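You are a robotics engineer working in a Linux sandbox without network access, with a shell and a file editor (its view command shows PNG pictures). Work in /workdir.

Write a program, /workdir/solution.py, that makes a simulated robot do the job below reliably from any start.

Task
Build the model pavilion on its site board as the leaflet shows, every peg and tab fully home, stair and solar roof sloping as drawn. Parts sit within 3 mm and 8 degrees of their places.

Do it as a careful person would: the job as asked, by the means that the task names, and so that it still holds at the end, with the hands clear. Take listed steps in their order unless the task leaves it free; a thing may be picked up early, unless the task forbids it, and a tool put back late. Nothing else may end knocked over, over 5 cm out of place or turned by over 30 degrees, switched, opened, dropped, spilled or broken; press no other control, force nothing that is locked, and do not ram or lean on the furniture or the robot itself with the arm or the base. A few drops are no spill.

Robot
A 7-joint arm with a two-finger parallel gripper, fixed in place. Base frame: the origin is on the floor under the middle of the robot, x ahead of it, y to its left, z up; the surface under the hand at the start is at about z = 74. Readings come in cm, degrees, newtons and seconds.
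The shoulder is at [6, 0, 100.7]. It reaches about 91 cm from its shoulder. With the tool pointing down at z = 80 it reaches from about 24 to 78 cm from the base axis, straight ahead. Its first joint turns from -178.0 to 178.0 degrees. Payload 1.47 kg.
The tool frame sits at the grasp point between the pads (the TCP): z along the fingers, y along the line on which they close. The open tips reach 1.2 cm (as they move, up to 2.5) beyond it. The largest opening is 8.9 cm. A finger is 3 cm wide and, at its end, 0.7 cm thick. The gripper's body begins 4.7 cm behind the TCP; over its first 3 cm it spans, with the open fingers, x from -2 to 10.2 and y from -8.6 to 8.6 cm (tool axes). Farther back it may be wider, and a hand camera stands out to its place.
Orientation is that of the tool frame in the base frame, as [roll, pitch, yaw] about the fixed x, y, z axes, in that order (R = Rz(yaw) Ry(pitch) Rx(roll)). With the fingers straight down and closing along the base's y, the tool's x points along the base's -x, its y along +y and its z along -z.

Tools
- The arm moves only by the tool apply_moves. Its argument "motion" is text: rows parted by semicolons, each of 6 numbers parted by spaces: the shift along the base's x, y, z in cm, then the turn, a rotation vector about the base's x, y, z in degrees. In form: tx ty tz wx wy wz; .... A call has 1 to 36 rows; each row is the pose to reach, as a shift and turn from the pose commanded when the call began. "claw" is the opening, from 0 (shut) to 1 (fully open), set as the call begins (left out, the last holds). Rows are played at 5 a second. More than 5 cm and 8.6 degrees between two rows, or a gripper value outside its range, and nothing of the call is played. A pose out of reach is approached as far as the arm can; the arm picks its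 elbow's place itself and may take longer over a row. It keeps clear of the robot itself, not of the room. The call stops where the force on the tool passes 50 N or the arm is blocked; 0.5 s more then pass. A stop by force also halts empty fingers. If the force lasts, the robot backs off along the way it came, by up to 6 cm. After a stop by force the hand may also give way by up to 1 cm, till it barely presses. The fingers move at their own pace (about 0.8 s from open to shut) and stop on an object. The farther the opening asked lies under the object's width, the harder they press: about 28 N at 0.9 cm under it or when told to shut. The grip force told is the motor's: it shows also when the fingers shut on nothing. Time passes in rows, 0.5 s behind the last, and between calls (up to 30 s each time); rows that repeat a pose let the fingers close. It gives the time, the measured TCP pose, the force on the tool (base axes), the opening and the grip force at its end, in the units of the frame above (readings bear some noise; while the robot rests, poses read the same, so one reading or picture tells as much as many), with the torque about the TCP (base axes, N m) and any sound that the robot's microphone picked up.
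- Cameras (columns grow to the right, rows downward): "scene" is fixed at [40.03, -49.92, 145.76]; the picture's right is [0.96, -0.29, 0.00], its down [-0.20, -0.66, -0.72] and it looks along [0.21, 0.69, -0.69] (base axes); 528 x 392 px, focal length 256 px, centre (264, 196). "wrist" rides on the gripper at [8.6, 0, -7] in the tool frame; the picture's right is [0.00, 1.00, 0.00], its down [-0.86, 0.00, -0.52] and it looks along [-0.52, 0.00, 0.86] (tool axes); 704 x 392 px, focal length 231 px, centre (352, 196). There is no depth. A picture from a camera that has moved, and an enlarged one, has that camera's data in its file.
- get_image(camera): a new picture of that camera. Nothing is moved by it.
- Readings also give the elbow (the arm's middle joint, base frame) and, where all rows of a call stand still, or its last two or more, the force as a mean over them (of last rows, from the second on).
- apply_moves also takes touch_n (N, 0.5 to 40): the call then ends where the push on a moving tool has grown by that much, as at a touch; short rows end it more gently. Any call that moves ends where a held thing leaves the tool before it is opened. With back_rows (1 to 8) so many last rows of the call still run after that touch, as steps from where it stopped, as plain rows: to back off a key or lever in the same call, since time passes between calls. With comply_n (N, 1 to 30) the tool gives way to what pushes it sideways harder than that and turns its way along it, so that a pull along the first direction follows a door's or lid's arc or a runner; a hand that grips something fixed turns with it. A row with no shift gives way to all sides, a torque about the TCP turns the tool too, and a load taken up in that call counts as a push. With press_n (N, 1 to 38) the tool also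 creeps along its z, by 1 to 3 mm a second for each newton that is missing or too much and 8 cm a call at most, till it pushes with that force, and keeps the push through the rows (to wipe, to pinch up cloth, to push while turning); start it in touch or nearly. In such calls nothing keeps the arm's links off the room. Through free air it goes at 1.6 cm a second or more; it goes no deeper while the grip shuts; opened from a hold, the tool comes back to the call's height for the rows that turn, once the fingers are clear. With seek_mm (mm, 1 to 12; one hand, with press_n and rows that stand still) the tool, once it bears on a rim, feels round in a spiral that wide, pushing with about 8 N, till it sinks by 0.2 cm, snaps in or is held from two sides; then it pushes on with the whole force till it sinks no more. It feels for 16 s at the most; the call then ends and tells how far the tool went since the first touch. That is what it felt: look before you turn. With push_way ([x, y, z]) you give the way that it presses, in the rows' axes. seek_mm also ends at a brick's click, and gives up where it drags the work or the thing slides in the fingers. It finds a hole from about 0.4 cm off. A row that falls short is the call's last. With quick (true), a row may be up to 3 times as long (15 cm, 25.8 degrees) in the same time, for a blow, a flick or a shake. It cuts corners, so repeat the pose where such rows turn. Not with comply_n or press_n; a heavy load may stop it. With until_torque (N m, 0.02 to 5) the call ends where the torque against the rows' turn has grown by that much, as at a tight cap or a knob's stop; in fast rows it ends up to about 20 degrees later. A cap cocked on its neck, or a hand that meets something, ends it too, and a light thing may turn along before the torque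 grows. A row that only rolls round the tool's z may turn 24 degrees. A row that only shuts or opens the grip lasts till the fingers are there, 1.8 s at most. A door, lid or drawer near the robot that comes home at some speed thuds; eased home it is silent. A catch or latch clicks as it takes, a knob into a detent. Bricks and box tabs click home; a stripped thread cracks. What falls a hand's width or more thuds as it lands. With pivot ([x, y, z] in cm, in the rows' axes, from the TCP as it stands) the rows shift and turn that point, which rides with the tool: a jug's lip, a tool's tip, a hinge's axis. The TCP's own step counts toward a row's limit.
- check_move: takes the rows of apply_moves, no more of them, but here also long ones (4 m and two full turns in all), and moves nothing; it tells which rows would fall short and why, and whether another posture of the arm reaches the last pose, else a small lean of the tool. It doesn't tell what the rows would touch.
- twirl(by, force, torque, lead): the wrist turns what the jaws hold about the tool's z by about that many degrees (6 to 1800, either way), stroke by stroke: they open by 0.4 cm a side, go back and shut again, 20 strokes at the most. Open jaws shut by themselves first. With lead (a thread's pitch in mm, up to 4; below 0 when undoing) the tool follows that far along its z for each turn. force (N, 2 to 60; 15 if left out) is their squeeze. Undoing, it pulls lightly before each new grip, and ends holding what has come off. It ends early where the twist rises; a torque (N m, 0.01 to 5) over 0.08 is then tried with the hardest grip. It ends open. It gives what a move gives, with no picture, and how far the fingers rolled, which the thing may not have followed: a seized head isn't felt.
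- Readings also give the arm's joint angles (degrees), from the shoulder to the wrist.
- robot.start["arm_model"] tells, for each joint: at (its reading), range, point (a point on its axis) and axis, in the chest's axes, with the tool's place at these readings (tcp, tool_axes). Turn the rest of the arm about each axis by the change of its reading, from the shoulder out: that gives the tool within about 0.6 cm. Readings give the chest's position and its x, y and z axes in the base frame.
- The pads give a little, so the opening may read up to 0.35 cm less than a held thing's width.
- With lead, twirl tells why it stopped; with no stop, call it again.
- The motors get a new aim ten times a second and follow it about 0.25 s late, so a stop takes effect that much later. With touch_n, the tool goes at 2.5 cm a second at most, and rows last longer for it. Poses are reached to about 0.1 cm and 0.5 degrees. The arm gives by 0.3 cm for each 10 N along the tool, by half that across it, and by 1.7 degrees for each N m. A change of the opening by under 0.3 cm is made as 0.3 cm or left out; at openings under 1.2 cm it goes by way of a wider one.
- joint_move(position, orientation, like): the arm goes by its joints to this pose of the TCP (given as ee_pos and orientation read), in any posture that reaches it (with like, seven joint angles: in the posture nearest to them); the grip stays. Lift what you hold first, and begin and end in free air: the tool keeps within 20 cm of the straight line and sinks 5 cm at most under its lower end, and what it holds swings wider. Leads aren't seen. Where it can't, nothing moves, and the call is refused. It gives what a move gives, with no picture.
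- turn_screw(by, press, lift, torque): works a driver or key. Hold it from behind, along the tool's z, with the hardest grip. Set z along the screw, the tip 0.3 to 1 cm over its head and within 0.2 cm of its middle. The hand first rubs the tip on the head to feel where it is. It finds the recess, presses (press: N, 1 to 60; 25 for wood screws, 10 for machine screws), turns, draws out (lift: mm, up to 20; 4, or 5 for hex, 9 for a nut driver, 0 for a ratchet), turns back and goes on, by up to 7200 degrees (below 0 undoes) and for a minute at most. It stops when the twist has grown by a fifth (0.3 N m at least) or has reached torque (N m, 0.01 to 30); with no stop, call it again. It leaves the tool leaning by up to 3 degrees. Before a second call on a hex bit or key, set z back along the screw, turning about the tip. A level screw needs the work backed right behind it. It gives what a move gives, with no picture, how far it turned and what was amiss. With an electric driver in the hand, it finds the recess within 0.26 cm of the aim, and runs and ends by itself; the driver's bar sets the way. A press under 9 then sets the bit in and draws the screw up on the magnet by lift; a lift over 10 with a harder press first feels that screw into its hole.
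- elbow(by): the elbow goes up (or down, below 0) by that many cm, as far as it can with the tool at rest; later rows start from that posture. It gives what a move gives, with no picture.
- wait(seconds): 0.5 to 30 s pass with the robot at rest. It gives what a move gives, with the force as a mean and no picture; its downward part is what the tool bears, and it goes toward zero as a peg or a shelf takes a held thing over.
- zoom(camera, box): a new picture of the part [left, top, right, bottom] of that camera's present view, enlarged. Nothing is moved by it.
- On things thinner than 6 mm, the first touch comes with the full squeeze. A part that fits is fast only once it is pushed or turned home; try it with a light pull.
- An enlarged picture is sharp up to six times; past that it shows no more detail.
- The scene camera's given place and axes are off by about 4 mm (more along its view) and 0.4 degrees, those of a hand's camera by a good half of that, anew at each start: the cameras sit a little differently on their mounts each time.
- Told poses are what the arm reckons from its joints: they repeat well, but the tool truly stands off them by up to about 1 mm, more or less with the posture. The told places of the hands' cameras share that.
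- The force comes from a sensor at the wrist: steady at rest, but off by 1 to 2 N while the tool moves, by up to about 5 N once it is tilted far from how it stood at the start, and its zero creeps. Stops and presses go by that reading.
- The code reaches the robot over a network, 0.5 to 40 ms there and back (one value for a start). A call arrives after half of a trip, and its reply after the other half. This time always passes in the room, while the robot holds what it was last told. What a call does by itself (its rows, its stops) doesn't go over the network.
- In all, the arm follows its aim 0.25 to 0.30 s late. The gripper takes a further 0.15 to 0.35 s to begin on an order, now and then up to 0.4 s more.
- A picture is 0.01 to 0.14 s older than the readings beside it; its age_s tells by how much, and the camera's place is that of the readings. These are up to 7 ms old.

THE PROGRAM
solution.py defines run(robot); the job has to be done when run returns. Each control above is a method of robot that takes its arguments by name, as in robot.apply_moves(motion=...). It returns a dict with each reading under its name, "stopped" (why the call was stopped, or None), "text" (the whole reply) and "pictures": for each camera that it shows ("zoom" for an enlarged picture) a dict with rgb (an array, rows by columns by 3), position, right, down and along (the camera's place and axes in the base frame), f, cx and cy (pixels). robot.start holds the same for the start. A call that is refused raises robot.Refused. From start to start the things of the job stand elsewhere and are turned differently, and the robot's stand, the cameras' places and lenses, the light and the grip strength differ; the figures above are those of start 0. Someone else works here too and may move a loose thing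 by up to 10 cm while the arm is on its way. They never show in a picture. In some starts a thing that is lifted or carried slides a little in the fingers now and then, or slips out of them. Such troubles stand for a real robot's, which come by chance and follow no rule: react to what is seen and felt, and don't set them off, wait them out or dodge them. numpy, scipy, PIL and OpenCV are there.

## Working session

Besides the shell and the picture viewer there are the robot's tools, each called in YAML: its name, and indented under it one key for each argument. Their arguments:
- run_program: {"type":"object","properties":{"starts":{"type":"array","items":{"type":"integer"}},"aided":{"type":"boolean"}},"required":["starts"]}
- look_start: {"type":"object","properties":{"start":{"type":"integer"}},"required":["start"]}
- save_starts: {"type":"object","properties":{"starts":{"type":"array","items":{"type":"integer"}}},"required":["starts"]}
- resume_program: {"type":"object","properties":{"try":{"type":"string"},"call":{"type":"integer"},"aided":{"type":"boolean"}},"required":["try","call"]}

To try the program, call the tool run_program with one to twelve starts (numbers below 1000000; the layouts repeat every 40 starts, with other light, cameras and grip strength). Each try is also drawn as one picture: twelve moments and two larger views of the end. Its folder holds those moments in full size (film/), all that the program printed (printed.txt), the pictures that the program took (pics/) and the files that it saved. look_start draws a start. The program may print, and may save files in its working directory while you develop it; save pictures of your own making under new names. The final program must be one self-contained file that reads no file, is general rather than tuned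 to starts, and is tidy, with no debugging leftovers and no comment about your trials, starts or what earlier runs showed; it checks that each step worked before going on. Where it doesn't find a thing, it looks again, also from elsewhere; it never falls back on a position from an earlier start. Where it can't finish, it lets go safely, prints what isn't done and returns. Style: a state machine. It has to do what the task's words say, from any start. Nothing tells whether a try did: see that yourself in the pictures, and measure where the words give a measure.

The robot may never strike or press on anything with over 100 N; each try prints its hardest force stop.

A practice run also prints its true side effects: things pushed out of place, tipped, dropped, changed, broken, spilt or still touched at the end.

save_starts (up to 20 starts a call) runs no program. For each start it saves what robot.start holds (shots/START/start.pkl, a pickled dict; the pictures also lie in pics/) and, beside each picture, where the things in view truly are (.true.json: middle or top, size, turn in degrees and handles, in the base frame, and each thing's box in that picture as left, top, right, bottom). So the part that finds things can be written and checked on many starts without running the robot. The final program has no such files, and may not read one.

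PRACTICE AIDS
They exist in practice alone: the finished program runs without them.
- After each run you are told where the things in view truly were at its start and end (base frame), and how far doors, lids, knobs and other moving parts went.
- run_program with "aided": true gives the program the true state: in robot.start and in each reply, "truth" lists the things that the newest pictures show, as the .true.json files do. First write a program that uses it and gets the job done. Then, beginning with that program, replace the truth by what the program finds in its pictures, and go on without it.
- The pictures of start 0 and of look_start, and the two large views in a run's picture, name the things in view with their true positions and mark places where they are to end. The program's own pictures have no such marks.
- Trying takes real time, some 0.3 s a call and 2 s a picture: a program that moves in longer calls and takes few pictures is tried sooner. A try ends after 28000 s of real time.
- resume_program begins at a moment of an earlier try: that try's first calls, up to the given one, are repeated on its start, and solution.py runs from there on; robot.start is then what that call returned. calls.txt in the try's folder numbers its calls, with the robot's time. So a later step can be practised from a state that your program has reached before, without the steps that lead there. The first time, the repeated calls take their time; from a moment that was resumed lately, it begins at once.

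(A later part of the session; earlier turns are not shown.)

```bash
cd /workdir; cat src/c_arm.py src/d_see.py
```

```text
# ---------------------------------------------------------------- the arm
WIDEST = 8.88
ROW_SHIFT, ROW_TURN, ROWS = 4.0, 7.5, 36
DOWN = np.diag([-1.0, 1.0, -1.0])


def tip_of(opening):
    """How far the finger tips stand beyond the grasp point."""
    return float(np.interp(opening, (0, 1.28, 2.68, 4.4, 6.68, 8.88), (2.45, 2.53, 2.5, 2.4, 1.95, 1.2)))


@lru_cache(4096)
def hand_blocks(narrow, wide=None):
    """Boxes in the tool's frame that hold the hand at all openings between the two; the pads come first."""
    wide = narrow if wide is None else wide
    inner, outer, far, near = narrow / 2, wide / 2, tip_of(narrow), tip_of(wide)
    finger = [(1.55, inner, outer + 0.7, near - 4, far), (0.9, inner + 0.7, outer + 1.35, near - 4, far - 0.8),
              (1.5, inner + 0.3, outer + 1.9, near - 5.8, far - 3.9),
              (0.7, inner + 1.5, max(outer + 4.3, 5.1), near - 9, far - 5)]
    blocks = [((-x, min(side * y0, side * y1), z0), (x, max(side * y0, side * y1), z1))
              for x, y0, y1, z0, z1 in finger for side in (1, -1)]
    blocks += [((-2.7, -5.2, -9), (2.7, 5.2, -4.6)), ((-3.9, -5.3, -19), (3.9, 5.3, -9)),
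               ((7.3, -1.4, -9.8), (10.8, 1.4, -6.3)), ((3.5, -0.6, -12.5), (7.5, 0.6, -8.5)),
               ((-5.7, -2.5, -11.9), (-3, 2.5, -7.7))]
    return np.array(blocks, float)


def between(T0, T1, shift=ROW_SHIFT, degrees=ROW_TURN):
    """Poses on the straight way from T0 to T1 in steps no longer than these."""
    d = offset(T1, T0)
    n = int(np.ceil(max(np.linalg.norm(d[:3]) / shift, np.degrees(np.linalg.norm(d[3:])) / degrees, 1e-6)))
    return [nudged(T0, d * (i + 1) / n) for i in range(n)]


class Chain:
    """The arm's joints. Postures are solved with the elbow up and the wrist bent down, clear of its dead point."""

    def __init__(self, start):
        model, chest = start['arm_model'], np.array(start['chest position'])
        self.zero = np.array(model['at'])
        self.limits = np.array(model['range']) + [3, -3]
        self.limits[5, 0] = 10
        self.points = np.array(model['point']) + chest
        self.axes = np.array([unit(a) for a in model['axis']])
        self.tool = pose(model['tcp'] + chest, np.array(model['tool_axes']).T)
        self.shoulder = self.points[0]

    def forward(self, q):
        """The tool's pose, and a point and the direction of each joint's axis."""
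        R, t, points, axes = np.eye(3), np.zeros(3), [], []
        for point, axis, angle in zip(self.points, self.axes, np.radians(q - self.zero)):
            points.append(R @ point + t)
            axes.append(R @ axis)
            R = R @ cv2.Rodrigues(axis * angle)[0]
            t = points[-1] - R @ point
        return pose(t, R) @ self.tool, np.array(points), np.array(axes)

    def bearing(self, p):
        return np.degrees(np.arctan2(p[1] - self.shoulder[1], p[0] - self.shoulder[0]))

    def solve(self, T, near=None, limited=True):
        """Joint angles that reach T, or None. limited: whether the last joint has to keep off its ends."""
        if near is None:
            bearing = self.bearing(apply(T, (0, 0, -15)))
            near = np.array([bearing, 10, 0, 110, 0, 70, 0.0])
            relative = self.forward(near)[0][:3, :3].T @ T[:3, :3]
            near[6] = yaw_of(relative)
        q = np.array(near, float)
        q[2] = 0
        for _ in range(40):
            now, points, axes = self.forward(q)
            error = offset(T, now) * [1, 1, 1, 20, 20, 20]
            if np.linalg.norm(error) < 0.03:
                q[6] = wrap(q[6])
                return None if limited and abs(q[6]) > self.limits[6, 1] - 4 else q
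            J = np.vstack([np.cross(axes, now[:3, 3] - points).T, 20 * axes.T]) * [1, 1, 0, 1, 1, 1, 1]
            step = np.degrees(J.T @ np.linalg.solve(J @ J.T + 0.5 * np.eye(6), error))
            q += step * min(1, 20 / np.abs(step).max())
            q[:6] = np.clip(q[:6], self.limits[:6, 0], self.limits[:6, 1])
        return None


class Slipped(Exception):
    """The part has left its place between the pads."""


class Arm:
    """The robot's controls, with poses as matrices.

    Rows count from the commanded pose, which the arm reaches only to the nearest step of about a millimetre.
    So that pose is tracked as the aim, and the readings only correct it by and by.
    """

    def __init__(self, robot):
        self.robot = robot
        self.chain = Chain(robot.start)
        self.reading = robot.start
        self.aim = self.T
        self.held = 0.0     # the width of what the fingers should hold

    @property
    def T(self):
        R = Rotation.from_euler('xyz', self.reading['orientation'], degrees=True).as_matrix()
        return pose(self.reading['ee_pos'], R)

    @property
    def q(self):
        return np.array(self.reading['joint angles'], float)

    @property
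    def opening(self):
        return float(self.reading['width'])

    def note(self, reading, aim=None):
        """Takes in a reply; aim: the pose that the call commanded, if it is known."""
        self.reading = reading
        d = np.full(6, np.inf) if aim is None or reading['stopped'] else offset(self.T, aim)
        self.aim = nudged(aim, 0.2 * d) if np.linalg.norm(d[:3]) < 0.25 and np.linalg.norm(d[3:]) < 0.02 else self.T
        if self.held and abs(self.opening - self.held) > 0.35:
            raise Slipped
        return reading['stopped']

    def rows(self, poses):
        shifts = [offset(T, self.aim) for T in poses]
        return '; '.join(' '.join(f'{v:.4f}' for v in np.r_[d[:3], np.degrees(d[3:])]) for d in shifts)

    def follow(self, poses, opening=None, **options):
        """Plays the poses as rows and returns why the arm stopped early, or None."""
        if opening is not None:
            options['claw'] = float(np.clip(opening / WIDEST, 0, 1))
        while poses:
            turned = np.cumsum([np.linalg.norm(offset(b, a)[3:]) for a, b in zip([self.aim] + poses, poses)])
            n = min(ROWS, int((turned < 2.9).sum()))
            if self.note(self.robot.apply_moves(motion=self.rows(poses[:n]), **options), poses[n - 1]):
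                return self.reading['stopped']
            if n < len(poses) and not self.at(poses[n - 1]):
                return 'out of reach'
            poses = poses[n:]
        return None

    def line(self, T, step=ROW_SHIFT, rest=0, **options):
        return self.follow(between(self.aim, T, step) + [T] * rest, **options)

    def rise(self, by, step=1.0):
        return self.line(shifted(self.aim, by * Z), step, rest=1)

    def grip(self, opening):
        return self.follow([self.aim], opening)

    def at(self, T):
        d = offset(self.T, T)
        return np.linalg.norm(d[:3]) < 0.6 and np.linalg.norm(d[3:]) < 0.05

    def raise_elbow(self):
        q = self.chain.solve(self.T, limited=False)
        sunk = 0 if q is None else self.chain.forward(q)[1][3, 2] - self.reading['elbow'][2]
        if sunk > 3:
            self.note(self.robot.elbow(by=float(sunk)), self.aim)

    def swing(self, T, q):
        """Goes by the joints to T in the posture q; False if the robot refuses."""
        angles = Rotation.from_matrix(T[:3, :3]).as_euler('xyz', degrees=True)
        try:
            self.note(self.robot.joint_move(position=T[:3, 3].tolist(), orientation=angles.tolist(), like=q.tolist()))
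        except self.robot.Refused:
            return False
        return True

# ---------------------------------------------------------------- pictures
TABLE_RGB = np.array([180.0, 160.0, 125.0])
WARM = (-70, 150)
COLOURS = {     # ranges of hue, saturation and value, once the picture is balanced on the table
    'table': [((26, 52), (0.22, 0.48), (0.35, 2))],
    'cream': [((25, 70), (0.11, 0.27), (0.58, 2))],
    'white': [(WARM, (-1, 0.21), (0.55, 2))],
    'pale': [(WARM, (-1, 0.24), (0.3, 2))],
    'paper': [(WARM, (-1, 0.19), (0.5, 2))],
    'grey': [(WARM, (-1, 0.17), (0.3, 0.68)), (WARM, (-1, 0.3), (0.12, 0.5))],
    'dark': [(WARM, (-1, 0.22), (0.1, 0.5))],
    'red': [((-20, 9), (0.5, 2), (0.15, 2))],
    'orange': [((9, 27), (0.6, 2), (0.2, 2))],
    'brown': [((15, 42), (0.4, 0.8), (0.1, 0.52))],
    'gold': [((29, 52), (0.52, 2), (0.25, 2))],
    'yellow': [((30, 55), (0.56, 2), (0.25, 2))],
    'green': [((65, 150), (0.28, 2), (0.1, 2))],
    'teal': [((150, 200), (0.2, 2), (0.12, 2))],
    'blue': [((200, 275), (0.09, 2), (0.12, 2))],
}
SOFTNESS = (5.0, 0.06, 0.08)
SWELL = 0.02    # by about this much a thing may look larger or smaller all round than its model


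@dataclass(eq=False)
class Thing:
    """A thing at a pose. edges: how many points of its edges the last fit looked for; support: the share it found."""
    kind: Kind
    T: np.ndarray
    support: float = 0.0
    edges: float = 0.0

    @property
    def middle(self):
        return apply(self.T, self.kind.shape.middle)


def hsv_of(rgb):
    hsv = cv2.cvtColor(rgb.astype(np.float32) / 255, cv2.COLOR_RGB2HSV)
    hsv[..., 0] = np.where(hsv[..., 1] < 0.09, 40, wrap(hsv[..., 0] - 120) + 120)
    return hsv


def likeness(hsv, colour):
    """From 0 to 1: how well each pixel suits the colour."""
    inside = [np.minimum.reduce([np.minimum(hsv[..., i] - low, high - hsv[..., i]) / SOFTNESS[i]
                                 for i, (low, high) in enumerate(ranges)]) for ranges in COLOURS[colour]]
    return np.clip(np.maximum.reduce(inside) + 0.5, 0, 1).astype(np.float32)


def faces_of(thing, eye):
    """The thing's coloured patches in the order of painting: the colour and points that span each."""
    shape, local = thing.kind.shape, apply(inv(thing.T), eye)
    solids = sorted(shape.solids, key=lambda s: -np.linalg.norm(np.clip(local, s.points.min(0), s.points.max(0)) - local))
    patches = []
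    for solid in solids:
        patches.append((solid.colour, solid.points, True))
        patches += [(colour, outline, False) for colour, outline, normal in shape.marks_on[solid]
                    if normal @ (local - outline[0]) > 0]
    return [(colour, apply(thing.T, points), convex) for colour, points, convex in patches]


def paint(thing, eye, project, size):
    """A picture of the thing in which each pixel holds its colour's number in the thing's palette, from 1."""
    canvas = np.zeros(size[::-1], np.uint8)
    for colour, points, convex in faces_of(thing, eye):
        corners = np.clip((project(points) - 0.5) * 8, -1e6, 1e6).astype(np.int32)
        cv2.fillPoly(canvas, [cv2.convexHull(corners) if convex else corners], thing.kind.shape.palette.index(colour) + 1, shift=3)
    return canvas


def grown(mask, by):
    return cv2.dilate(mask.astype(np.uint8), cv2.getStructuringElement(cv2.MORPH_ELLIPSE, (2 * by + 1,) * 2)) > 0


def bridged(mask, gap):
    """The mask with gaps of up to that many pixels filled."""
    near = cv2.distanceTransform((~mask).astype(np.uint8), cv2.DIST_L2, 5) < gap / 2
    return cv2.distanceTransform(near.astype(np.uint8), cv2.DIST_L2, 5) > gap / 2


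def camera_of(raw):
    return pose(raw['position'], Rotation.from_matrix(np.c_[raw['right'], raw['down'], raw['along']]).as_matrix())


class Picture:
    """A picture of the hand's camera. mount: the camera's true pose in the frame that the robot tells for it."""

    def __init__(self, raw, tool, opening, mount):
        self.told = camera_of(raw)
        self.T = self.told @ mount
        self.f, self.centre = raw['f'], np.array([raw['cx'], raw['cy']])
        self.rgb = np.clip(raw['rgb'], 0, 255).astype(np.uint8)
        self.size = self.rgb.shape[1::-1]
        self.tool, self.opening = tool, opening
        self.claims = {}

    def remount(self, mount):
        self.T = self.told @ mount
        self.claims.clear()

    @property
    def eye(self):
        return self.T[:3, 3]

    def project(self, points, camera=None):
        local = apply(inv(self.T if camera is None else camera), points)
        return self.f * local[..., :2] / np.maximum(local[..., 2:], 0.3) + self.centre

    def shows(self, points, border=0):
        uv = self.project(points)
        return ((uv > border) & (uv < np.array(self.size) - border)).all(-1)

    def scale(self, point):
        """Pixels to a cm at that point."""
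        return self.f / max((point - self.eye) @ self.T[:3, 2], 1.0)

    def cast(self, uv, z):
        """Where the pixel's ray meets that height."""
        ray = self.T[:3, :3] @ np.r_[(np.asarray(uv) - self.centre) / self.f, 1]
        return self.eye + ray * (z - self.eye[2]) / min(ray[2], -0.05)

    def flatten(self, image, corner, cell, size):
        """The image as it falls on a level grid with that first corner, cell and size."""
        grid = corner + np.insert(np.dstack(np.meshgrid(*map(np.arange, size))) + 0.5, 2, 0, axis=2) * cell
        uv = (self.project(grid) - 0.5).astype(np.float32)
        return cv2.remap(image, uv[..., 0], uv[..., 1], cv2.INTER_LINEAR)

    @cached_property
    def fingers(self):
        return [Solid('black', apply(self.tool, box(*block.T))) for block in hand_blocks(self.opening)[:9]]

    @cached_property
    def unhidden(self):
        """The pixels that the hand leaves free."""
        canvas = np.zeros(self.size[::-1], np.uint8)
        for solid in self.fingers:
            cv2.fillConvexPoly(canvas, cv2.convexHull(self.project(solid.points).astype(np.int32)), 1)
        return ~grown(canvas, int(self.f / 50))

    @cached_property
    def colours(self):
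        rgb = cv2.GaussianBlur(self.rgb.astype(np.float32), (0, 0), 0.8)
        sample = rgb[::4, ::4]
        wood = sample[likeness(hsv_of(sample), 'table') > 0.6]
        if len(wood) > sample[..., 0].size / 25:
            rgb = rgb * TABLE_RGB / np.median(wood, 0)
        hsv = hsv_of(rgb)
        return {colour: (255 * likeness(hsv, colour)).astype(np.uint8) for colour in COLOURS}

    def map(self, colour):
        return self.colours.get(colour, np.zeros(self.size[::-1], np.uint8)) / np.float32(255)

    @cached_property
    def tones(self):
        """The picture on a scale that shows dark edges as well as bright ones."""
        return np.sqrt(self.rgb + np.float32(10)) * 16

    @cached_property
    def edges(self):
        """The pixels on sharp edges, which soft shadows don't have."""
        fine, coarse = (np.linalg.norm(np.gradient(cv2.GaussianBlur(self.tones, (0, 0), blur), axis=(0, 1)), axis=(0, 3))
                        for blur in (1.0, 3.0))
        return fine - coarse > 1.2 + 2 * np.median(fine)

    def claim(self, thing):
        """Two masks: the pixels whose colour the thing accounts for, and those where it may show edges."""
        key = (thing.kind, thing.T.tobytes())
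        if key not in self.claims:
            masks = np.zeros((2, *self.size[::-1]), bool)
            if self.shows(apply(thing.T, thing.kind.shape.cloud)).any():
                canvas = paint(thing, self.eye, self.project, self.size)
                slack = int(np.clip(0.3 * self.scale(thing.middle), 2, 8))
                for number, colour in enumerate(thing.kind.shape.palette, 1):
                    area = grown(canvas == number, slack)
                    masks[0] |= area if colour in ('paper', 'hole') else area & grown(self.map(colour) > 0.3, 1)
                    masks[1] |= area & grown(canvas != number, slack) if thing.kind in FLAT_KINDS else area
                if thing.kind in FLAT_KINDS:
                    lines = apply(thing.T, thing.kind.shape.outline(apply(inv(thing.T), self.eye))[:, 0])
                    dots = np.zeros(self.size, bool)
                    dots[tuple(self.project(lines[self.shows(lines)]).astype(int).T)] = True
                    masks[1] |= grown(dots.T, slack)
            self.claims[key] = np.packbits(masks, axis=2)
        return np.unpackbits(self.claims[key], axis=2, count=self.size[0]) > 0


def mosaic(whole, quarters):
    """One picture of twice the size from enlarged quarters, each brought to the whole picture's exposure."""
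    h, w = whole['rgb'].shape[:2]
    parts = [whole['rgb'][y:y + h // 2, x:x + w // 2] for y in (0, h // 2) for x in (0, w // 2)]
    tiles = [cv2.resize(q['rgb'], (w, h)) * (part.mean((0, 1)) / q['rgb'].mean((0, 1))) for q, part in zip(quarters, parts)]
    rgb = np.vstack([np.hstack(tiles[:2]), np.hstack(tiles[2:])])
    return dict(whole, rgb=rgb, f=2 * whole['f'], cx=2 * whole['cx'], cy=2 * whole['cy'])


# ---------------------------------------------------------------- fitting edges
class Trace:
    """The edges that a thing should show in a picture, and the picture's contrast across each of them."""

    def __init__(self, thing, picture, others, reach):
        samples = thing.kind.shape.outline(apply(inv(thing.T), picture.eye)) @ thing.T[:3, :3].T
        points = samples[:, 0] + thing.T[:3, 3]
        keep = picture.shows(points, 6)
        for solid in picture.fingers:
            keep &= ~solid.hides(points, picture.eye, 0.06)
        for other in others:
            keep[keep] = ~other.kind.shape.hides(apply(inv(other.T), points[keep]), apply(inv(other.T), picture.eye), -0.08)
        self.picture, self.points = picture, points[keep]
        self.outward = 0.7 * (samples[keep, 2] + samples[keep, 3])
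        facing = np.einsum('ni,nki->nk', picture.eye - self.points, samples[keep, 2:])
        self.crease = (facing.min(1) > 0) & (facing[:, 0] != facing[:, 1])
        self.scale = picture.scale(thing.middle)
        self.uv = picture.project(self.points)
        edges = np.linalg.norm(samples[keep, 1], axis=1)
        along = picture.project(self.points + 0.01 * samples[keep, 1] / edges[:, None]) - self.uv
        length = np.linalg.norm(along, axis=1) + 1e-9
        along /= length[:, None]
        self.weight = np.minimum(length / (0.01 * self.scale), 1)
        self.trust = self.weight * np.minimum(np.sqrt(8 * thing.kind.shape.spacing / edges), 1)   # a long edge errs as one
        self.across = along[:, ::-1] * [-1, 1]
        self.step = max(0.5, self.scale / 80)
        n = int(np.clip(reach * self.scale / self.step, 6, 120)) + 4
        self.shifts = np.arange(-n, n + 1) * self.step
        self.contrast = np.zeros((len(self.points), len(self.shifts)))
        if len(self.points):
            line = self.uv[:, None] + self.across[:, None] * self.shifts[:, None] - 0.5
            strips = [(line + along[:, None] * self.step * k).astype(np.float32) for k in (-3, 0, 3)]
            tones = sum(cv2.remap(picture.tones, s[..., 0], s[..., 1], cv2.INTER_LINEAR, None, cv2.BORDER_REPLICATE)
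                        for s in strips) / 3
            self.contrast = 2 * np.linalg.norm(gaussian_filter1d(tones, 1.8, axis=1, order=1), axis=2)

    def slopes(self, frame):
        """Pixels by which each edge moves for small shifts and turns of the thing in that frame, and as it swells."""
        arms = self.points - frame[:3, 3]
        moves = [np.broadcast_to(a, arms.shape) for a in frame[:3, :3].T] + [np.cross(a, arms) for a in frame[:3, :3].T]
        return np.stack([((self.picture.project(self.points + 1e-3 * m) - self.uv) * self.across).sum(1) / 1e-3
                         for m in moves + [self.outward]], 1)

    def peaks(self):
        """Where the contrast peaks, how clearly: from 0 to 1."""
        c = self.contrast
        return np.where((c >= np.roll(c, 1, 1)) & (c > np.roll(c, -1, 1)), np.clip((c - 1.2) / (c + 3), 0, 1), 0)

    def nearest(self, width):
        """For each edge: the shift in pixels to the clearest peak within about that many cm, and its clearness."""
        peaks = self.peaks()
        near = np.exp(-0.5 * (self.shifts / max(width * self.scale, 1.2)) ** 2)
        rows = np.arange(len(peaks))
        k = np.clip((peaks * near).argmax(1), 1, len(self.shifts) - 2)
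        before, top, after = (self.contrast[rows, k + i] for i in (-1, 0, 1))
        fine = np.clip(0.5 * (before - after) / np.minimum(before - 2 * top + after, -1e-9), -1, 1)
        return self.shifts[k] + fine * self.step, peaks[rows, k]

    @property
    def tolerance(self):
        return max(0.7, 0.025 * self.scale)


def moved(T, frame, d):
    return frame @ nudged(np.eye(4), d) @ inv(frame) @ T


def hunt(traces, frame, spread, centre):
    """The small move that lays most edges on peaks, by a random search that narrows down."""
    rng = np.random.default_rng(0)
    slopes = [t.slopes(frame)[:, :6] / t.step for t in traces]
    peaks = [t.peaks() * t.trust[:, None] for t in traces]
    mean, cover = np.zeros(6), np.diag(spread ** 2)
    for round_ in range(7):
        tries = np.vstack([mean, rng.multivariate_normal(mean, cover, 400)])
        score = np.zeros(len(tries))
        for trace, J, peak in zip(traces, slopes, peaks):
            scatter = np.sqrt(np.mean(np.einsum('ni,ij,nj->n', J, cover, J)))
            blur = max(0.3 * scatter, trace.tolerance / trace.step)
            ridge = gaussian_filter1d(maximum_filter1d(peak, int(1.5 * blur) * 2 + 1, axis=1), 0.6 * blur, axis=1)
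            index = np.clip(np.rint(J @ tries.T).astype(int) + peak.shape[1] // 2, 0, peak.shape[1] - 1)
            score += np.take_along_axis(ridge, index, 1).sum(0)
        score = score / sum(t.trust.sum() for t in traces) - 0.004 * (((tries - centre) / spread) ** 2).sum(1)
        best = tries[np.argsort(-score)[:24]]
        mean, cover = best[:8].mean(0), 1.2 * np.cov(best.T) + np.diag(spread ** 2) * 0.05 / 2 ** round_
    return mean


def fit(thing, pictures, others, spread, frame=None):
    """A copy of the thing with its pose fitted to the edges in the pictures.

    spread: how far off the pose may be, in cm along and degrees about the axes of the frame.
    """
    frame = pose(thing.middle) if frame is None else frame
    spread = np.r_[spread[:3], np.radians(spread[3:])]
    reach = 2.5 * max(spread[:3].max(), spread[3:].max() * thing.kind.shape.radius)
    others = [o for o in others if o is not thing]
    d = np.zeros(6)
    for width in (None, None, 0.08, 0.05, 0.04):
        now = Thing(thing.kind, moved(thing.T, frame, d))
        here = shifted(frame, frame[:3, :3] @ d[:3])
        traces = [Trace(now, p, others, 3 * width if width else reach) for p in pictures]
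        traces = [t for t in traces if len(t.points) > 8]
        if not traces:
            return Thing(thing.kind, thing.T)
        if width is None:
            d += hunt(traces, here, spread, -d)
            continue
        J = np.vstack([t.slopes(here) / t.tolerance for t in traces])
        found = [t.nearest(width) for t in traces]
        error = np.concatenate([shift / t.tolerance for t, (shift, _) in zip(traces, found)])
        trust = np.concatenate([t.trust for t in traces])
        clear = np.concatenate([np.minimum(2 * clearness, 1) for _, clearness in found])
        step, prior = np.zeros(7), np.r_[spread, SWELL] ** -2
        for _ in range(8):
            w = 0.5 * trust * clear / (1 + (error - J @ step) ** 2 / 2) ** 2
            step = np.linalg.solve(J.T @ (J * w[:, None]) + np.diag(prior), J.T @ (w * error) - np.r_[d, 0] * prior)
        d += step[:6]
    weight = np.concatenate([t.weight for t in traces])
    support = np.average(clear * (np.abs(error - J @ step) < 1.5), weights=weight)
    return Thing(thing.kind, moved(thing.T, frame, d), float(support), float(weight.sum()))


def evidence(thing, rival, pictures, others):
    """The length of the thing's edges that the rival lacks and the pictures show, less that of those they don't show.

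    A crease may well not show, so it counts little against the thing.
    """
    total, spacing = 0.0, thing.kind.shape.spacing
    for picture in pictures:
        mine, theirs = (Trace(t, picture, others, 0.12) for t in (thing, rival))
        if len(mine.points) and len(theirs.points):
            own = cdist(mine.uv, theirs.uv).min(1) > max(0.12, 0.7 * spacing) * mine.scale + 1
            shift, clearness = mine.nearest(0.04)
            found = np.minimum(2 * clearness, 1) * (np.abs(shift) < 2 * mine.tolerance)
            total += spacing * (own * mine.weight) @ (found - (1 - found) * np.where(mine.crease, 0.2, 1))
    return total
```

```bash
cd /workdir; cat src/e_find.py
```

```text
# ---------------------------------------------------------------- finding things
LIKELY, SURE = 0.9, 1.35     # merits of a find: its share of fitting colour plus its share of fitting edges
CLEAR = 0.62                 # the least share of fitting edges of a thing that is there
STILL = np.array([0.15, 0.15, 0.1, 1.5, 1.5, 2.0])      # spread for a thing that was measured before


def dropped(points, eye, z):
    """Where the lines from the eye through the points meet that height."""
    return eye + (points - eye) * (z - eye[2]) / np.minimum(points[:, 2:] - eye[2], -0.5)


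def loose_spread(kind, leaning):
    """How far a pose that came from colours alone may be off."""
    large = kind.shape.radius > 7
    lean = (4.0 if large else 7.0) if leaning else (0.5 if large else 4.0)
    return np.array([0.3, 0.3, 0.4 if leaning else 0.15, lean, lean, min(8.0, 30 / kind.shape.radius)])


def unlike(things, degrees, count):
    """The first so many of the things that are turned from each other by more than that."""
    found = []
    for thing in things:
        if len(found) < count and all(apart(thing.kind, thing.T, other.T)[1] > degrees for other in found):
            found.append(thing)
    return found


class Table:
    """The table's top: its height and its outline as far as it was seen."""

    def __init__(self, z, pictures, corner):
        self.z = z
        wood = np.max([p.flatten(p.map('table') * p.unhidden, np.r_[corner, z], 1.0, (240, 240)) for p in pictures], 0)
        wood = cv2.morphologyEx((wood > 0.6).astype(np.uint8), cv2.MORPH_OPEN, np.ones((3, 3)))
        wood = cv2.morphologyEx(cv2.morphologyEx(wood, cv2.MORPH_CLOSE, np.ones((5, 5))), cv2.MORPH_OPEN, np.ones((6, 6)))
        patches = sorted(cv2.findContours(wood, cv2.RETR_EXTERNAL, cv2.CHAIN_APPROX_SIMPLE)[0], key=cv2.contourArea)
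        large = [p for p in patches if cv2.contourArea(p) > 0.3 * cv2.contourArea(patches[-1])]
        self.outline = (cv2.convexHull(np.vstack(large))[:, 0] + 0.5 + corner).astype(np.float32)

    def inside(self, point):
        """How far the point lies inside the outline."""
        return cv2.pointPolygonTest(self.outline, (float(point[0]), float(point[1])), True)

    def places(self, shoulder):
        """Points spread over the part of the top that the arm can reach."""
        points = [np.r_[shoulder[:2] + radius * turn(Z, bearing)[:2, 0], self.z]
                  for bearing in range(-90, 91, 30) for radius in (32, 62)]
        return [p for p in points if self.inside(p) > 0]

    def covers(self, picture, height=0.0):
        """The pixels that show the top, or what stands on it up to that height and juts out by half as much."""
        rim = np.vstack([along_edge(a, b, 3) for a, b in zip(self.outline, np.roll(self.outline, 1, 0))] + [self.outline])
        rim = (np.insert(rim, 2, self.z, axis=1)[:, None] + box(height, height, (0, height))).reshape(-1, 3)
        ahead = apply(inv(picture.T), rim)[:, 2] > 1
        canvas = np.zeros(picture.size[::-1], np.uint8)
        cv2.fillConvexPoly(canvas, cv2.convexHull(picture.project(rim[ahead]).astype(np.int32)), 1)
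        return canvas > 0


class Finder:
    """Looks in some pictures for things that the known ones don't account for. phantoms: finds that proved false."""

    def __init__(self, pictures, table, known, phantoms=()):
        self.pictures, self.table, self.known, self.phantoms = pictures, table, list(known), phantoms
        self.flats = [t for t in known if t.kind in FLAT_KINDS and tilt_of(t.T) < 5]
        self.seen = {p: p.unhidden & table.covers(p, 5) for p in pictures}
        self.open = {p: self.unclaimed(p) for p in pictures}

    def unclaimed(self, picture):
        """The pixels of a colour that neither a known thing nor the floor has there, or among edges that none has."""
        colours, edges = reduce(np.logical_or, map(picture.claim, self.known), np.zeros((2, *picture.size[::-1]), bool))
        colours = colours | ~self.table.covers(picture) & (np.maximum(picture.map('pale'), picture.map('grey')) > 0.2)
        strange = picture.edges & self.seen[picture] & colours & ~edges
        gap = 3.4 * picture.f / max(picture.eye[2] - self.table.z - 2, 12)
        return self.seen[picture] & (~colours | bridged(strange, gap) & ~edges)

    def ground(self, points):
        """The height of the table, or of the highest flat thing, under each point."""
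        z = np.full(len(points), self.table.z)
        for thing in self.flats:
            low, high = thing.kind.shape.blocks[0]
            local = apply(inv(thing.T), points)
            over = ((local > low) & (local < high))[:, :2].all(1)
            z = np.where(over, np.maximum(z, thing.T[2, 3] + high[2]), z)
        return z

    def strike(self, picture, uv, over):
        """Where the pixel's ray first comes that near to the ground."""
        levels = sorted([t.T[2, 3] + t.kind.shape.blocks[0, 1, 2] for t in self.flats] + [self.table.z], reverse=True)
        points = np.array([picture.cast(uv, z + over) for z in levels])
        return points[np.argmax(self.ground(points) > np.array(levels) - 0.01)]

    def spots(self, kind, colour):
        """Places where patches of that colour lie which may belong to the kind, the likeliest first."""
        extent = np.sort(np.ptp(kind.shape.points, axis=0))
        over = min(extent[1], np.ptp(kind.shape.points[:, 2])) / 2
        found = []
        for picture in self.pictures:
            patch = ((picture.map(colour) > 0.5) & self.open[picture]).astype(np.uint8)
            scale = picture.f / (picture.eye[2] - self.table.z - over)
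            gap, sliver = (max(2, int(cm * scale)) for cm in (min(0.13 * kind.shape.radius, 0.7), 0.25))
            patch = cv2.morphologyEx(patch, cv2.MORPH_CLOSE, np.ones((gap, gap)))
            patch = cv2.morphologyEx(patch, cv2.MORPH_OPEN, np.ones((sliver + 1, sliver + 1)))
            _, _, stats, centres = cv2.connectedComponentsWithStats(patch)
            for area, centre in zip(stats[1:, cv2.CC_STAT_AREA], centres[1:]):
                spot = self.strike(picture, centre, over)
                share = area / picture.scale(spot) ** 2 / (extent[1] * extent[2] * 0.7)
                if 0.08 < share < 8 and self.table.inside(spot) > -3:
                    found.append((min(share, 1 / share), spot))
        spots, near = [], 0.5 * kind.shape.radius + 1
        votes = [sum(v for v, other in found if np.linalg.norm(spot - other) < near) + vote for vote, spot in found]
        for i in np.argsort(votes)[::-1]:
            if all(np.linalg.norm(found[i][1] - other) > near for other in spots):
                spots.append(found[i][1])
        return spots

    def match(self, things, spot, slide):
        """Slides each thing by up to that far to where its colours fit best: (gain, share that fits, thing)."""
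        kind = things[0].kind
        palette, cell = kind.shape.palette, kind.shape.radius / 18
        inner, slide = 30, int(slide / cell)
        outer = 2 * (inner + slide)
        corner = spot - np.array([1, 1, 0]) * outer / 2 * cell
        views = []
        showing = [p for p in self.pictures if p.shows(spot, -kind.shape.radius * p.scale(spot) / 2)]
        for picture in sorted(showing, key=lambda p: np.linalg.norm(p.eye - spot))[:4]:
            maps = {c: picture.flatten(picture.map(c), corner, cell, (outer, outer)) for c in palette + [kind.colour]}
            maps[kind.colour] = cv2.morphologyEx(maps[kind.colour], cv2.MORPH_CLOSE, np.ones((3, 3)))
            seen, unclaimed = (picture.flatten(m[picture].astype(np.uint8), corner, cell, (outer, outer)).astype(np.float32)
                               for m in (self.seen, self.open))
            mine = np.max(list(maps.values()), 0)
            layers = [np.clip((4 * maps[c] + 2 * mine) / 3 - 1, -1 if c == kind.colour else -0.25, 1) * (c in COLOURS)
                      for c in palette] + [-maps[kind.colour]]
            views.append((picture.eye, [layer * unclaimed for layer in layers] + [seen]))
        found = []
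        for thing in things if views else ():
            gain, area, whole = 0, 0, 1
            for eye, layers in views:
                canvas = paint(thing, eye, lambda p: (dropped(p, eye, spot[2]) - spot)[:, :2] / cell + inner, (2 * inner,) * 2)
                masks = [canvas == n + 1 for n in range(len(palette))] + [grown(canvas, 4) & (canvas == 0), canvas > 0]
                sums = [cv2.matchTemplate(layer, mask.astype(np.float32), cv2.TM_CCORR) for layer, mask in zip(layers, masks)]
                gain, area, whole = gain + sum(sums[:-1]), area + sums[-1], max(whole, masks[-1].sum())
            row, column = np.unravel_index(np.argmax(gain), gain.shape)
            slid = Thing(kind, shifted(thing.T, np.array([column - slide, row - slide, 0]) * cell))
            found.append((float(gain[row, column]), float(gain[row, column] / max(area[row, column], 0.5 * whole)), slid))
        return sorted(found, key=lambda f: -f[0])

    def merit(self, thing):
        """How well a fitted thing suits the pictures; colour can't make up for edges that are missing."""
        colour = sum(share for _, share, _ in self.match([thing], thing.middle, 0))
        return thing.support + colour - 5 * max(CLEAR - thing.support, 0)

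    def guesses(self, kind, spot):
        """The kind resting at the spot in every way; over a flat thing also with its peg sunk in."""
        step, ground = 15 if kind.shape.radius < 7 else 7.5, self.ground(spot[None])[0]
        ways = [(R, ground) for R, _ in kind.rests]
        if kind.shape.radius > 12:
            ways = [(np.eye(3), self.table.z)]
        elif ground > self.table.z:
            ways.append((np.eye(3), ground - PEG))
        for R, z in ways:
            period = 360 if abs(R[2, 2]) < 0.999 else 360 / kind.turns if kind.turns else 1
            for yaw in np.arange(0, period, step):
                yield Thing(kind, kind.resting(turn(Z, yaw) @ R, *spot[:2], z))

    def leaning(self, matches):
        """Matches in any attitude, as of a thing that leans on another, bred from the given ones."""
        rng, kind = np.random.default_rng(0), matches[0][2].kind
        for degrees in (25, 15, 8, 4):
            tries, best = [], [thing for _, _, thing in matches[:60]]
            for parent in (best[:3] + unlike(best, 40, 4)) * 12:
                R = Rotation.from_rotvec(np.radians(rng.normal(0, degrees, 3))).as_matrix() @ parent.T[:3, :3]
                T = kind.resting(R, *parent.middle[:2], 0)
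                points = apply(T, kind.shape.cloud)
                tries.append(Thing(kind, shifted(T, Z * (self.ground(points) - points[:, 2]).max())))
            matches = sorted(matches + self.match(tries, matches[0][2].middle, 1.0), key=lambda m: -m[0])
        return matches

    def possible(self, thing):
        """Whether the thing is on the table and takes no known thing's room."""
        shape = thing.kind.shape
        inner = apply(thing.T, shape.middle + 0.7 * (shape.cloud - shape.middle))
        taken = np.any([other.kind.shape.depth(apply(inv(other.T), inner)) > 0.1 for other in self.known], 0)
        return self.table.inside(thing.middle) > -2 and taken.mean() < 0.12

    def haunts(self, thing):
        """Whether this is a weak find where one of its kind has proved false before."""
        near = (np.linalg.norm(t.middle - thing.middle) < 1.5 * t.kind.shape.radius for t in self.phantoms if t.kind is thing.kind)
        return thing.support < 0.78 and any(near)

    def best_of(self, fitted):
        """The thing that best suits the pictures and accounts for most edges, and its merit."""
        most = max([t.edges for t in fitted], default=0) + 1
        return max([(t, self.merit(t)) for t in fitted], default=(None, 0.0),
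                   key=lambda r: r[1] + (r[0].support - 0.4) * r[0].edges / most + 0.08 * (tilt_of(r[0].T) < 20))

    def refined(self, matches, leaning):
        """The best of the unlike matches, fitted."""
        good = (t for gain, share, t in matches[:80] if share > 0.1 and gain > 0.7 * matches[0][0] and self.possible(t))
        return [fit(t, self.pictures, self.known, loose_spread(t.kind, leaning)) for t in unlike(good, 25, 6)]

    def at(self, kind, spot):
        """The best thing of that kind near the spot and its merit."""
        matches = self.match(list(self.guesses(kind, spot)), spot, 0.7 * kind.shape.radius + 1.2)
        fitted = self.refined(matches, False)
        best, merit = self.best_of(fitted)
        if (merit < LIKELY or best.support < 0.8) and kind.shape.radius < 12 and matches and matches[0][1] > 0.2:
            best, merit = self.best_of(fitted + self.refined(self.leaning(matches), True))
        if best is None or best.support < 0.45 or kind.shape.radius > 12:
            return best, merit
        best = max(best, fit(best, self.pictures, self.known, loose_spread(kind, True)), key=lambda t: t.support)
        return self.confirm(best, 0.0)

    def likeliest(self, thing, margin):
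        """The thing, or a lookalike turn of it for which the pictures show more edges, by that many cm."""
        rivals = [Thing(thing.kind, thing.T @ T) for T in thing.kind.lookalikes]
        rivals = [fit(t, self.pictures, self.known, STILL) for t in rivals
                  if apply(t.T, t.kind.shape.points)[:, 2].min() > self.table.z - 0.3 and self.possible(t)]
        leads = [(evidence(t, thing, self.pictures, self.known) - evidence(thing, t, self.pictures, self.known), t)
                 for t in rivals if t.support > thing.support - 0.25]
        return max([(margin, thing)] + leads, key=lambda lead: lead[0])[1]

    def confirm(self, thing, margin=1.5):
        """The thing measured anew, and its merit."""
        thing = self.likeliest(fit(thing, self.pictures, self.known, STILL), margin)
        return thing, self.merit(thing)

    def find(self, kind):
        """The best thing of that kind and its merit."""
        best = None, 0.0
        for colour in dict.fromkeys([kind.colour, kind.shape.palette[0]]):
            for spot in self.spots(kind, colour)[:6] if best[1] < LIKELY else ():
                thing, merit = self.at(kind, spot)
                if merit > best[1] and not self.haunts(thing):
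                    best = thing, merit
                if best[1] > SURE:
                    break
        return best


def find_leaflet(pictures, table, shoulder):
    """The leaflet, a pale sheet that stands on the table and faces the robot, or None."""
    layers = {p: ((p.map('paper') - 2 * p.map('table') + 0.3) * p.unhidden, (p.map('table') - p.map('paper')) * p.unhidden)
              for p in pictures}

    def rim(inward):
        points = [(x, inward) for x in np.linspace(-19, 19, 12)]
        points += [(side * (21 - inward), up) for side in (1, -1) for up in np.linspace(1.5, 16, 6)]
        return np.array(points) @ [X, SHEET_UP]

    def scores(places, margin):
        c, s = np.cos(np.radians(places[:, 2:])), np.sin(np.radians(places[:, 2:]))
        total = 0
        for i, probes in enumerate((np.vstack([rim(margin), rim(4 * margin)]), rim(-margin))):
            x, y, z = probes.T
            points = np.dstack([places[:, :1] + c * x - s * y, places[:, 1:2] + s * x + c * y, table.z + z + 0 * c])
            for picture in pictures:
                uv = (picture.project(points) - 0.5).astype(np.float32)
                total = total + cv2.remap(layers[picture][i], uv[..., 0], uv[..., 1], cv2.INTER_LINEAR).mean(1)
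        return total

    low, high = table.outline.min(0), table.outline.max(0)
    places = np.array([(x, y, np.degrees(np.arctan2(y - shoulder[1], x - shoulder[0])) - 90 + aside)
                       for x in np.arange(low[0], high[0], 2.5) for y in np.arange(low[1], high[1], 2.5)
                       if table.inside((x, y)) > 0 for aside in range(-70, 71, 10)])
    rng = np.random.default_rng(0)
    for margin in (2.0, 1.4, 0.8, 0.4, 0.25, 0.25):
        rated = np.concatenate([scores(chunk, margin) for chunk in np.array_split(places, len(places) // 4000 + 1)])
        best = places[np.argsort(-rated)[:20]]
        places = np.repeat(best, 60, 0) + rng.normal(size=(1200, 3)) * [0.7, 0.7, 2.2] * margin
    return Thing(LEAFLET, level(*best[0, :2], table.z, best[0, 2])) if rated.max() > 3 else None
```

```bash
cd /workdir; cat src/f_plan.py
```

```text
# ---------------------------------------------------------------- keeping clear
CORNERS = np.array(list(itertools.product((0, 1), repeat=3)))


class Room:
    """The things to keep clear of."""

    def __init__(self, ground, things):
        self.ground = ground
        self.points = np.vstack([apply(t.T, t.kind.shape.cloud) for t in things])
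        solids = [(t.T, s) for t in things for s in t.kind.shape.solids if len(s.planes) < 30 and s.hull.volume > 8]
        self.planes = np.reshape([np.resize(s.planes, (30, 4)) @ inv(T) for T, s in solids], (-1, 30, 4))
        self.bounds = np.reshape([(apply(T, s.points).min(0), apply(T, s.points).max(0)) for T, s in solids], (-1, 2, 3))

    def nearness(self, points, limit):
        """The least distance of the points from the table and from the large solids, up to the limit."""
        near = (self.bounds[:, 0] < points.max(0) + limit).all(1) & (self.bounds[:, 1] > points.min(0) - limit).all(1)
        planes = self.planes[near]
        distances = (planes[..., :3] @ points.T + planes[..., 3:]).max(1)
        return min(distances.min(initial=limit), points[:, 2].min() - self.ground)

    def gap(self, T, blocks, limit=2.0):
        """The least distance of boxes in the frame T from all things, up to the limit."""
        gap = self.nearness(apply(T, blocks[:, CORNERS, np.arange(3)].reshape(-1, 3)), limit)
        if gap < 0:
            return gap
        local = apply(inv(T), self.points)
        local = local[((local > blocks[:, 0].min(0) - limit) & (local < blocks[:, 1].max(0) + limit)).all(1)]
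        outside = np.maximum(np.maximum(blocks[:, None, 0] - local, local - blocks[:, None, 1]), 0)
        return min(gap, np.sqrt((outside ** 2).sum(2).min(initial=limit ** 2)))

    def screens(self, eye, point):
        """Whether a large solid stands between the eye and the point."""
        return self.nearness(np.linspace(eye, point, 32), 0.1) < 0

    def arm_gap(self, chain, q):
        """The same for the wrist and the forearm, taken as a string of balls."""
        T, joints, _ = chain.forward(q)
        balls = np.vstack([apply(T, [(0, 0, -20), (0, 0, -27)]), np.linspace(joints[5], joints[3], 6)])
        return self.nearness(balls, 12.0) - 7.0


def route(room, chain, start, goal, hand, load=None, lowest=6.5):
    """Poses from start to goal: up, round the robot over all that is in the way, and down. None if there is no way.

    load: the pose in the tool's frame and the boxes of what the hand carries.
    """
    q0, q1 = chain.solve(start, limited=False), chain.solve(goal)
    if q0 is None or q1 is None:
        return None
    a, b = (np.array([np.linalg.norm((T[:3, 3] - chain.shoulder)[:2]), chain.bearing(T[:3, 3]), T[2, 3]]) for T in (start, goal))
    length = np.hypot(b[0] - a[0], np.radians(b[1] - a[1]) * max(a[0], b[0]))
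    shares = np.linspace(0, 1, int(max(length / 2, np.abs(q1 - q0)[4:].max() / 6, 1)) + 2)
    postures = [q0 + s * (q1 - q0) for s in shares]
    turns = [start[:3, :3]] + [chain.forward(q)[0][:3, :3] for q in postures[1:-1]] + [goal[:3, :3]]
    bodies = [(np.eye(4), hand, 1.3)] + ([] if load is None else [(*load, 1.8)])

    def clear(T, far):
        low = min(apply(T @ H, blocks[:, CORNERS, np.arange(3)].reshape(-1, 3))[:, 2].min() for H, blocks, _ in bodies)
        return (low > room.ground + lowest or not far) and all(room.gap(T @ H, blocks) > gap for H, blocks, gap in bodies)

    for pull in (0, 6, 14, 24):
        path = []
        for s, R in zip(shares, turns):
            r, bearing, z = a + s * (b - a)
            r = max(r - pull * min(1, 3 * s, 3 * (1 - s)), min(r, 30))
            T = pose(np.r_[chain.shoulder[:2] + r * turn(Z, bearing)[:2, 0], z], R)
            while T[2, 3] < room.ground + 45 and not clear(T, min(s, 1 - s) * length > 4):
                T = shifted(T, Z)
            path.append(T)
        heights = maximum_filter1d([T[2, 3] for T in path], 3)
        heights = np.minimum(np.maximum.accumulate(heights), np.maximum.accumulate(heights[::-1])[::-1])
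        path = [shifted(T, Z * (z - T[2, 3])) for T, z in zip(path, heights)]
        solved = [chain.solve(T, q, limited=False) for T, q in zip(path[::2], postures[::2])]
        if heights.max() < max(a[2], b[2], room.ground + 28) + 1 and all(
                q is not None and room.arm_gap(chain, q) > 0.5 for q in solved):
            return path
    return None


# ---------------------------------------------------------------- grasps
HOVER = 6.5     # how far over a grasp the hand stops to look
STEEPEST = 77   # the tool's largest lean
AWKWARD = 13    # the cost of a transfer from which on other ways are weighed against it


@dataclass(eq=False)
class Grasp:
    G: np.ndarray       # the tool's pose in the part's frame
    width: float
    cost: float


@dataclass(eq=False)
class Hold:
    """A grasp on a part at some pose: which of the part's like poses it is for, and how wide the fingers may open."""
    grasp: Grasp
    T: np.ndarray
    play: float
    cost: float

    @property
    def tool(self):
        return self.T @ self.grasp.G


def withdrawn(tool, by):
    """The tool's pose drawn up by that much, along the pads where these slant."""
    return shifted(tool, by * unit(Z - tool[2, 1] * tool[:3, 1]))


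def alike(tool, other):
    """Whether the fingers stand nearly the same in two poses of the tool."""
    d = inv(tool) @ other
    return min(abs(d[1, 1]), d[2, 2]) > 0.98 and np.linalg.norm(d[:3, 3]) < 0.8


def lean_cost(lean):
    return np.where(lean > STEEPEST, np.inf, (lean / 30) ** 2 + np.maximum(lean - 60, 0) / 4)


@lru_cache(None)
def grasps_of(kind):
    """Ways to take the kind between the pads, rated by the patch that they touch."""
    found = []
    for axis, corners, bias in kind.grips:
        low, high = corners.min(0), corners.max(0)
        width, centre = (high - low)[axis], (low + high) / 2
        grid = [[centre[i]] if i == axis else np.linspace(low[i], high[i], int((high - low)[i] / 0.1) + 1) for i in range(3)]
        face = np.array(list(itertools.product(*grid)))
        for side, angle in itertools.product((1, -1), range(0, 360, 15)):
            y = side * np.eye(3)[axis]
            z = turn(y, angle) @ (X if axis == 2 else -Z)
            R = np.c_[np.cross(y, z), y, z]
            local = (face - centre) @ R
            for aside, depth in itertools.product((0, -0.5, 0.5, -1, 1, -1.5, 1.5, -2.5, 2.5), (0.35, 0.5, 0.75, 1.0, 1.4, 1.9, 2.5)):
                under = local[np.abs(local[:, 0] - aside) < 1.45]
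                if len(under) < 4:
                    continue
                tip = under[:, 2].min() + depth
                patch = under[under[:, 2] < tip + 0.01]
                if len(patch) < 4 or depth > np.ptp(patch[:, 2]) + 0.6:
                    continue
                lever = np.linalg.norm((centre + R @ patch.mean(0))[:2])
                size = np.sqrt(patch.var(0).sum())
                cost = (bias + 0.3 / min(size, 1.0) + 0.4 / min(np.ptp(patch[:, 2]) + 0.1, 1.9) + 0.3 * lever
                        + 0.35 * abs(aside - patch[:, 0].mean()))
                found.append(Grasp(pose(centre + R @ (aside, 0, tip - tip_of(width)), R), width, cost))
    return found


class Planner:
    """Chooses grasps that suit both where a part is and where it is to go.

    lens: the camera's place on the tool; barred: the tool's poses in which a try to take a part has failed.
    """

    def __init__(self, chain, lens, room, barred):
        self.chain, self.lens, self.room, self.barred = chain, lens, room, barred
        self.postures = {}
        self.least = {}     # the costs that grasps at poses are known to exceed

    def posture_cost(self, tool):
        """How awkward the pose is for the arm, at the work and over it."""
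        key = (tool[:3].round(1) * [1, 1, 1, 0.1]).round(1).tobytes()
        if key not in self.postures:
            outward = unit((tool[:3, 3] - self.chain.shoulder) * [1, 1, 0])
            q, cost = None, 0.0
            for by in (-1.5 * outward, 1.5 * outward + 11 * Z):
                q = self.chain.solve(shifted(tool, by), q)
                if q is None or self.room.arm_gap(self.chain, q) < 1:
                    cost = np.inf
                    break
                cost += (0.25 * (q[6] / 120) ** 2 + max(abs(q[6]) - 150, 0) / 8 + max(45 - q[3], q[3] - 165, 0) / 20
                         + max(25 - q[5], 0) / 10 + max(abs(q[4]) - 60, 0) / 40)
            self.postures[key] = cost
        return self.postures[key]

    def hold(self, kind, T, grasp, budget=np.inf):
        """The best way to have the hand in that grasp on the part at T, or None."""
        best, key = None, (grasp, T.tobytes())
        for like in self.like_poses(kind, T) if budget > self.least.get(key, 0) else ():
            tool = like @ grasp.G
            cost = lean_cost(angle_between(tool[:3, 2], -Z)) + (tool[2, 1] / 0.3) ** 2
            if cost >= budget or self.room.gap(tool, hand_blocks(grasp.width)[:2], 0.2) < 0.1:
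                continue
            cost += 4 * sum(alike(tool, T) for T in self.barred)
            foot = Thing(kind, like).middle
            foot[2] = apply(like, kind.shape.points)[:, 2].min() + 1.5
            cost += self.posture_cost(tool) + 1.5 * self.room.screens(apply(tool, self.lens) + 1.5 * Z, foot)
            for play in (1.3, 0.9, 0.6) if cost < budget else ():
                blocks = hand_blocks(grasp.width - 0.1, min(grasp.width + play, WIDEST))
                tips, gap = self.room.gap(tool, blocks[:2]), self.room.gap(tool, blocks[2:], 1.2)
                for up in (0.7, 2, 3.5, 5, 7) if min(tips, gap) > 0.1 else ():
                    gap = min(gap, self.room.gap(withdrawn(tool, up), blocks, 1.2))
                total = cost + 1.3 - play + 1.5 * max(0.4 - tips, 0) + 2.5 * max(0.7 - gap, 0)
                if tips > 0.1 and gap > 0.15 and total < budget:
                    best, budget = Hold(grasp, like, play, total), total
                if gap > 0.7:
                    break
        self.least[key] = max(self.least.get(key, 0), budget - 1e-6 * bool(best))
        return best

    @staticmethod
    def like_poses(kind, T):
        """The poses that are the same as T; a round part that lies is rolled so that its y is level."""
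        if not kind.turns and abs(T[2, 2]) < 0.99:
            y = unit(np.cross(Z, T[:3, 2]))
            T = pose(T[:3, 3], np.c_[np.cross(y, T[:3, 2]), y, T[:3, 2]])
        return [T @ S for S in kind.symmetries]

    def transfer(self, kind, source, target, budget=np.inf):
        """The best pair of holds with one grasp on the part at both poses, or None."""
        grasps = grasps_of(kind)
        ways = np.array([g.G[:3, 2] for g in grasps])
        least = np.array([g.cost for g in grasps])
        for T in (source, target):
            down = np.max([-(ways @ like[2, :3]) for like in self.like_poses(kind, T)], 0)
            least += lean_cost(np.degrees(np.arccos(np.clip(down, -1, 1))))
        best, itself = None, Room(-np.inf, [Thing(kind, np.eye(4))])
        for i in np.argsort(least):
            if least[i] >= budget:
                break
            if itself.gap(grasps[i].G, hand_blocks(grasps[i].width + 0.4, grasps[i].width + 1.3), 0.2) < 0.09:
                continue
            take = self.hold(kind, source, grasps[i], budget - grasps[i].cost)
            put = take and self.hold(kind, target, grasps[i], budget - grasps[i].cost - take.cost)
            if put:
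                best, budget = (take, put), grasps[i].cost + take.cost + put.cost - 0.05
        return best

    def rests(self, kind, spot):
        """The poses in which the part may be left at the spot, each after how risky it is."""
        for R, tipping in kind.rests:
            period = 360 if abs(R[2, 2]) < 0.999 else 360 / kind.turns if kind.turns else 1
            for yaw in np.arange(0, period, 45) + self.chain.bearing(spot):
                yield 10 / tipping, kind.resting(turn(Z, yaw) @ R, *spot, self.room.ground)

    def cheapest(self, kind, source, goals):
        """The cost and the holds of the best transfer to one of the goals, which come with costs of their own."""
        best, budget = None, np.inf
        for cost, goal in sorted(goals, key=lambda g: g[0]):
            holds = self.transfer(kind, source, goal, budget - cost)
            if holds:
                best, budget = holds, cost + holds[0].grasp.cost + holds[0].cost + holds[1].cost
        return budget, best

    def detour(self, kind, source, seat, spot):
        """The first transfer of a way to the seat on which the part may be set down at the spot and taken anew."""
        goals, rests, tipped = [(0.0, seat)], list(self.rests(kind, spot)), []
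        if not self.transfer(kind, source, source):
            return None
        for _ in range(3):
            onward = [(risk + self.cheapest(kind, T, goals)[0], T) for risk, T in rests]
            rests = [rest for rest, (cost, _) in zip(rests, onward) if cost == np.inf]
            goals = [goal for goal in onward if goal[0] < np.inf]
            holds = self.cheapest(kind, source, goals + [(-2.0, seat)])[1]
            if holds:
                return holds
            goals = list({T[2, :3].round(2).tobytes(): (cost, T) for cost, T in sorted(goals, key=lambda g: -g[0])}.values())
            tipped += [(cost, kind.tipped(T, turn(Z, a)[0])) for cost, T in goals for a in yaw_of(T) + np.arange(0, 360, 45)]
        tipped = [(cost + 3 * up, shifted(T, up * Z)) for cost, T in tipped for up in (0, 1, 2, 4)]
        return self.cheapest(kind, source, tipped)[1]   # let go on a slant, it falls into its rest

    def haul(self, part, table):
        """Two poses between which the shut finger tips, pressed on the part's top, draw it into the open; or None."""
        corners = apply(part.T, part.kind.shape.points)
        low, high = corners[:, 2].min(), corners[:, 2].max()
        sides = ConvexHull(corners[:, :2]).equations
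        near = self.room.points[np.abs(self.room.points[:, 2] - low - 4) < 3.6]
        plumb = np.linspace(np.r_[part.middle[:2], high], np.r_[part.middle[:2], low], 40)
        top = plumb[np.argmax(part.kind.shape.depth(apply(inv(part.T), plumb)) > 0)]

        def space(shift):
            return ((near - shift)[:, :2] @ sides[:, :2].T + sides[:, 2]).max(1).min(initial=3)

        shifts = [length * turn(Z, a)[0] for a in range(0, 360, 15) for length in (2, 4, 6)]
        shifts = [s for s in shifts if table.inside(top + s) > 4 and space(s) > space(0) + 0.5
                  and all(space(share * s) > min(space(0), 0.3) - 0.1 for share in (0.25, 0.5, 0.75))]
        for shift in sorted(shifts, key=lambda s: 0.1 * np.linalg.norm(s) - space(s)):
            for lean in (0, 25, 45):
                turns = [turn(Z, twist) @ turn(Y, -lean) @ DOWN for twist in range(0, 360, 30)]
                tools = [pose(top + 1.5 * np.sin(np.radians(lean)) * Z - tip_of(0) * R[:, 2], R) for R in turns]
                tools = [T for T in tools if all(self.room.gap(shifted(T, by), hand_blocks(0)) > 0.3
                                                 for by in (0, shift / 2, shift, 2 * Z, 5 * Z, shift + 3 * Z))]
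                tool = min(tools, key=self.posture_cost, default=None)
                if tool is not None and self.posture_cost(tool) < np.inf:
                    return tool, shifted(tool, shift)
        return None
```

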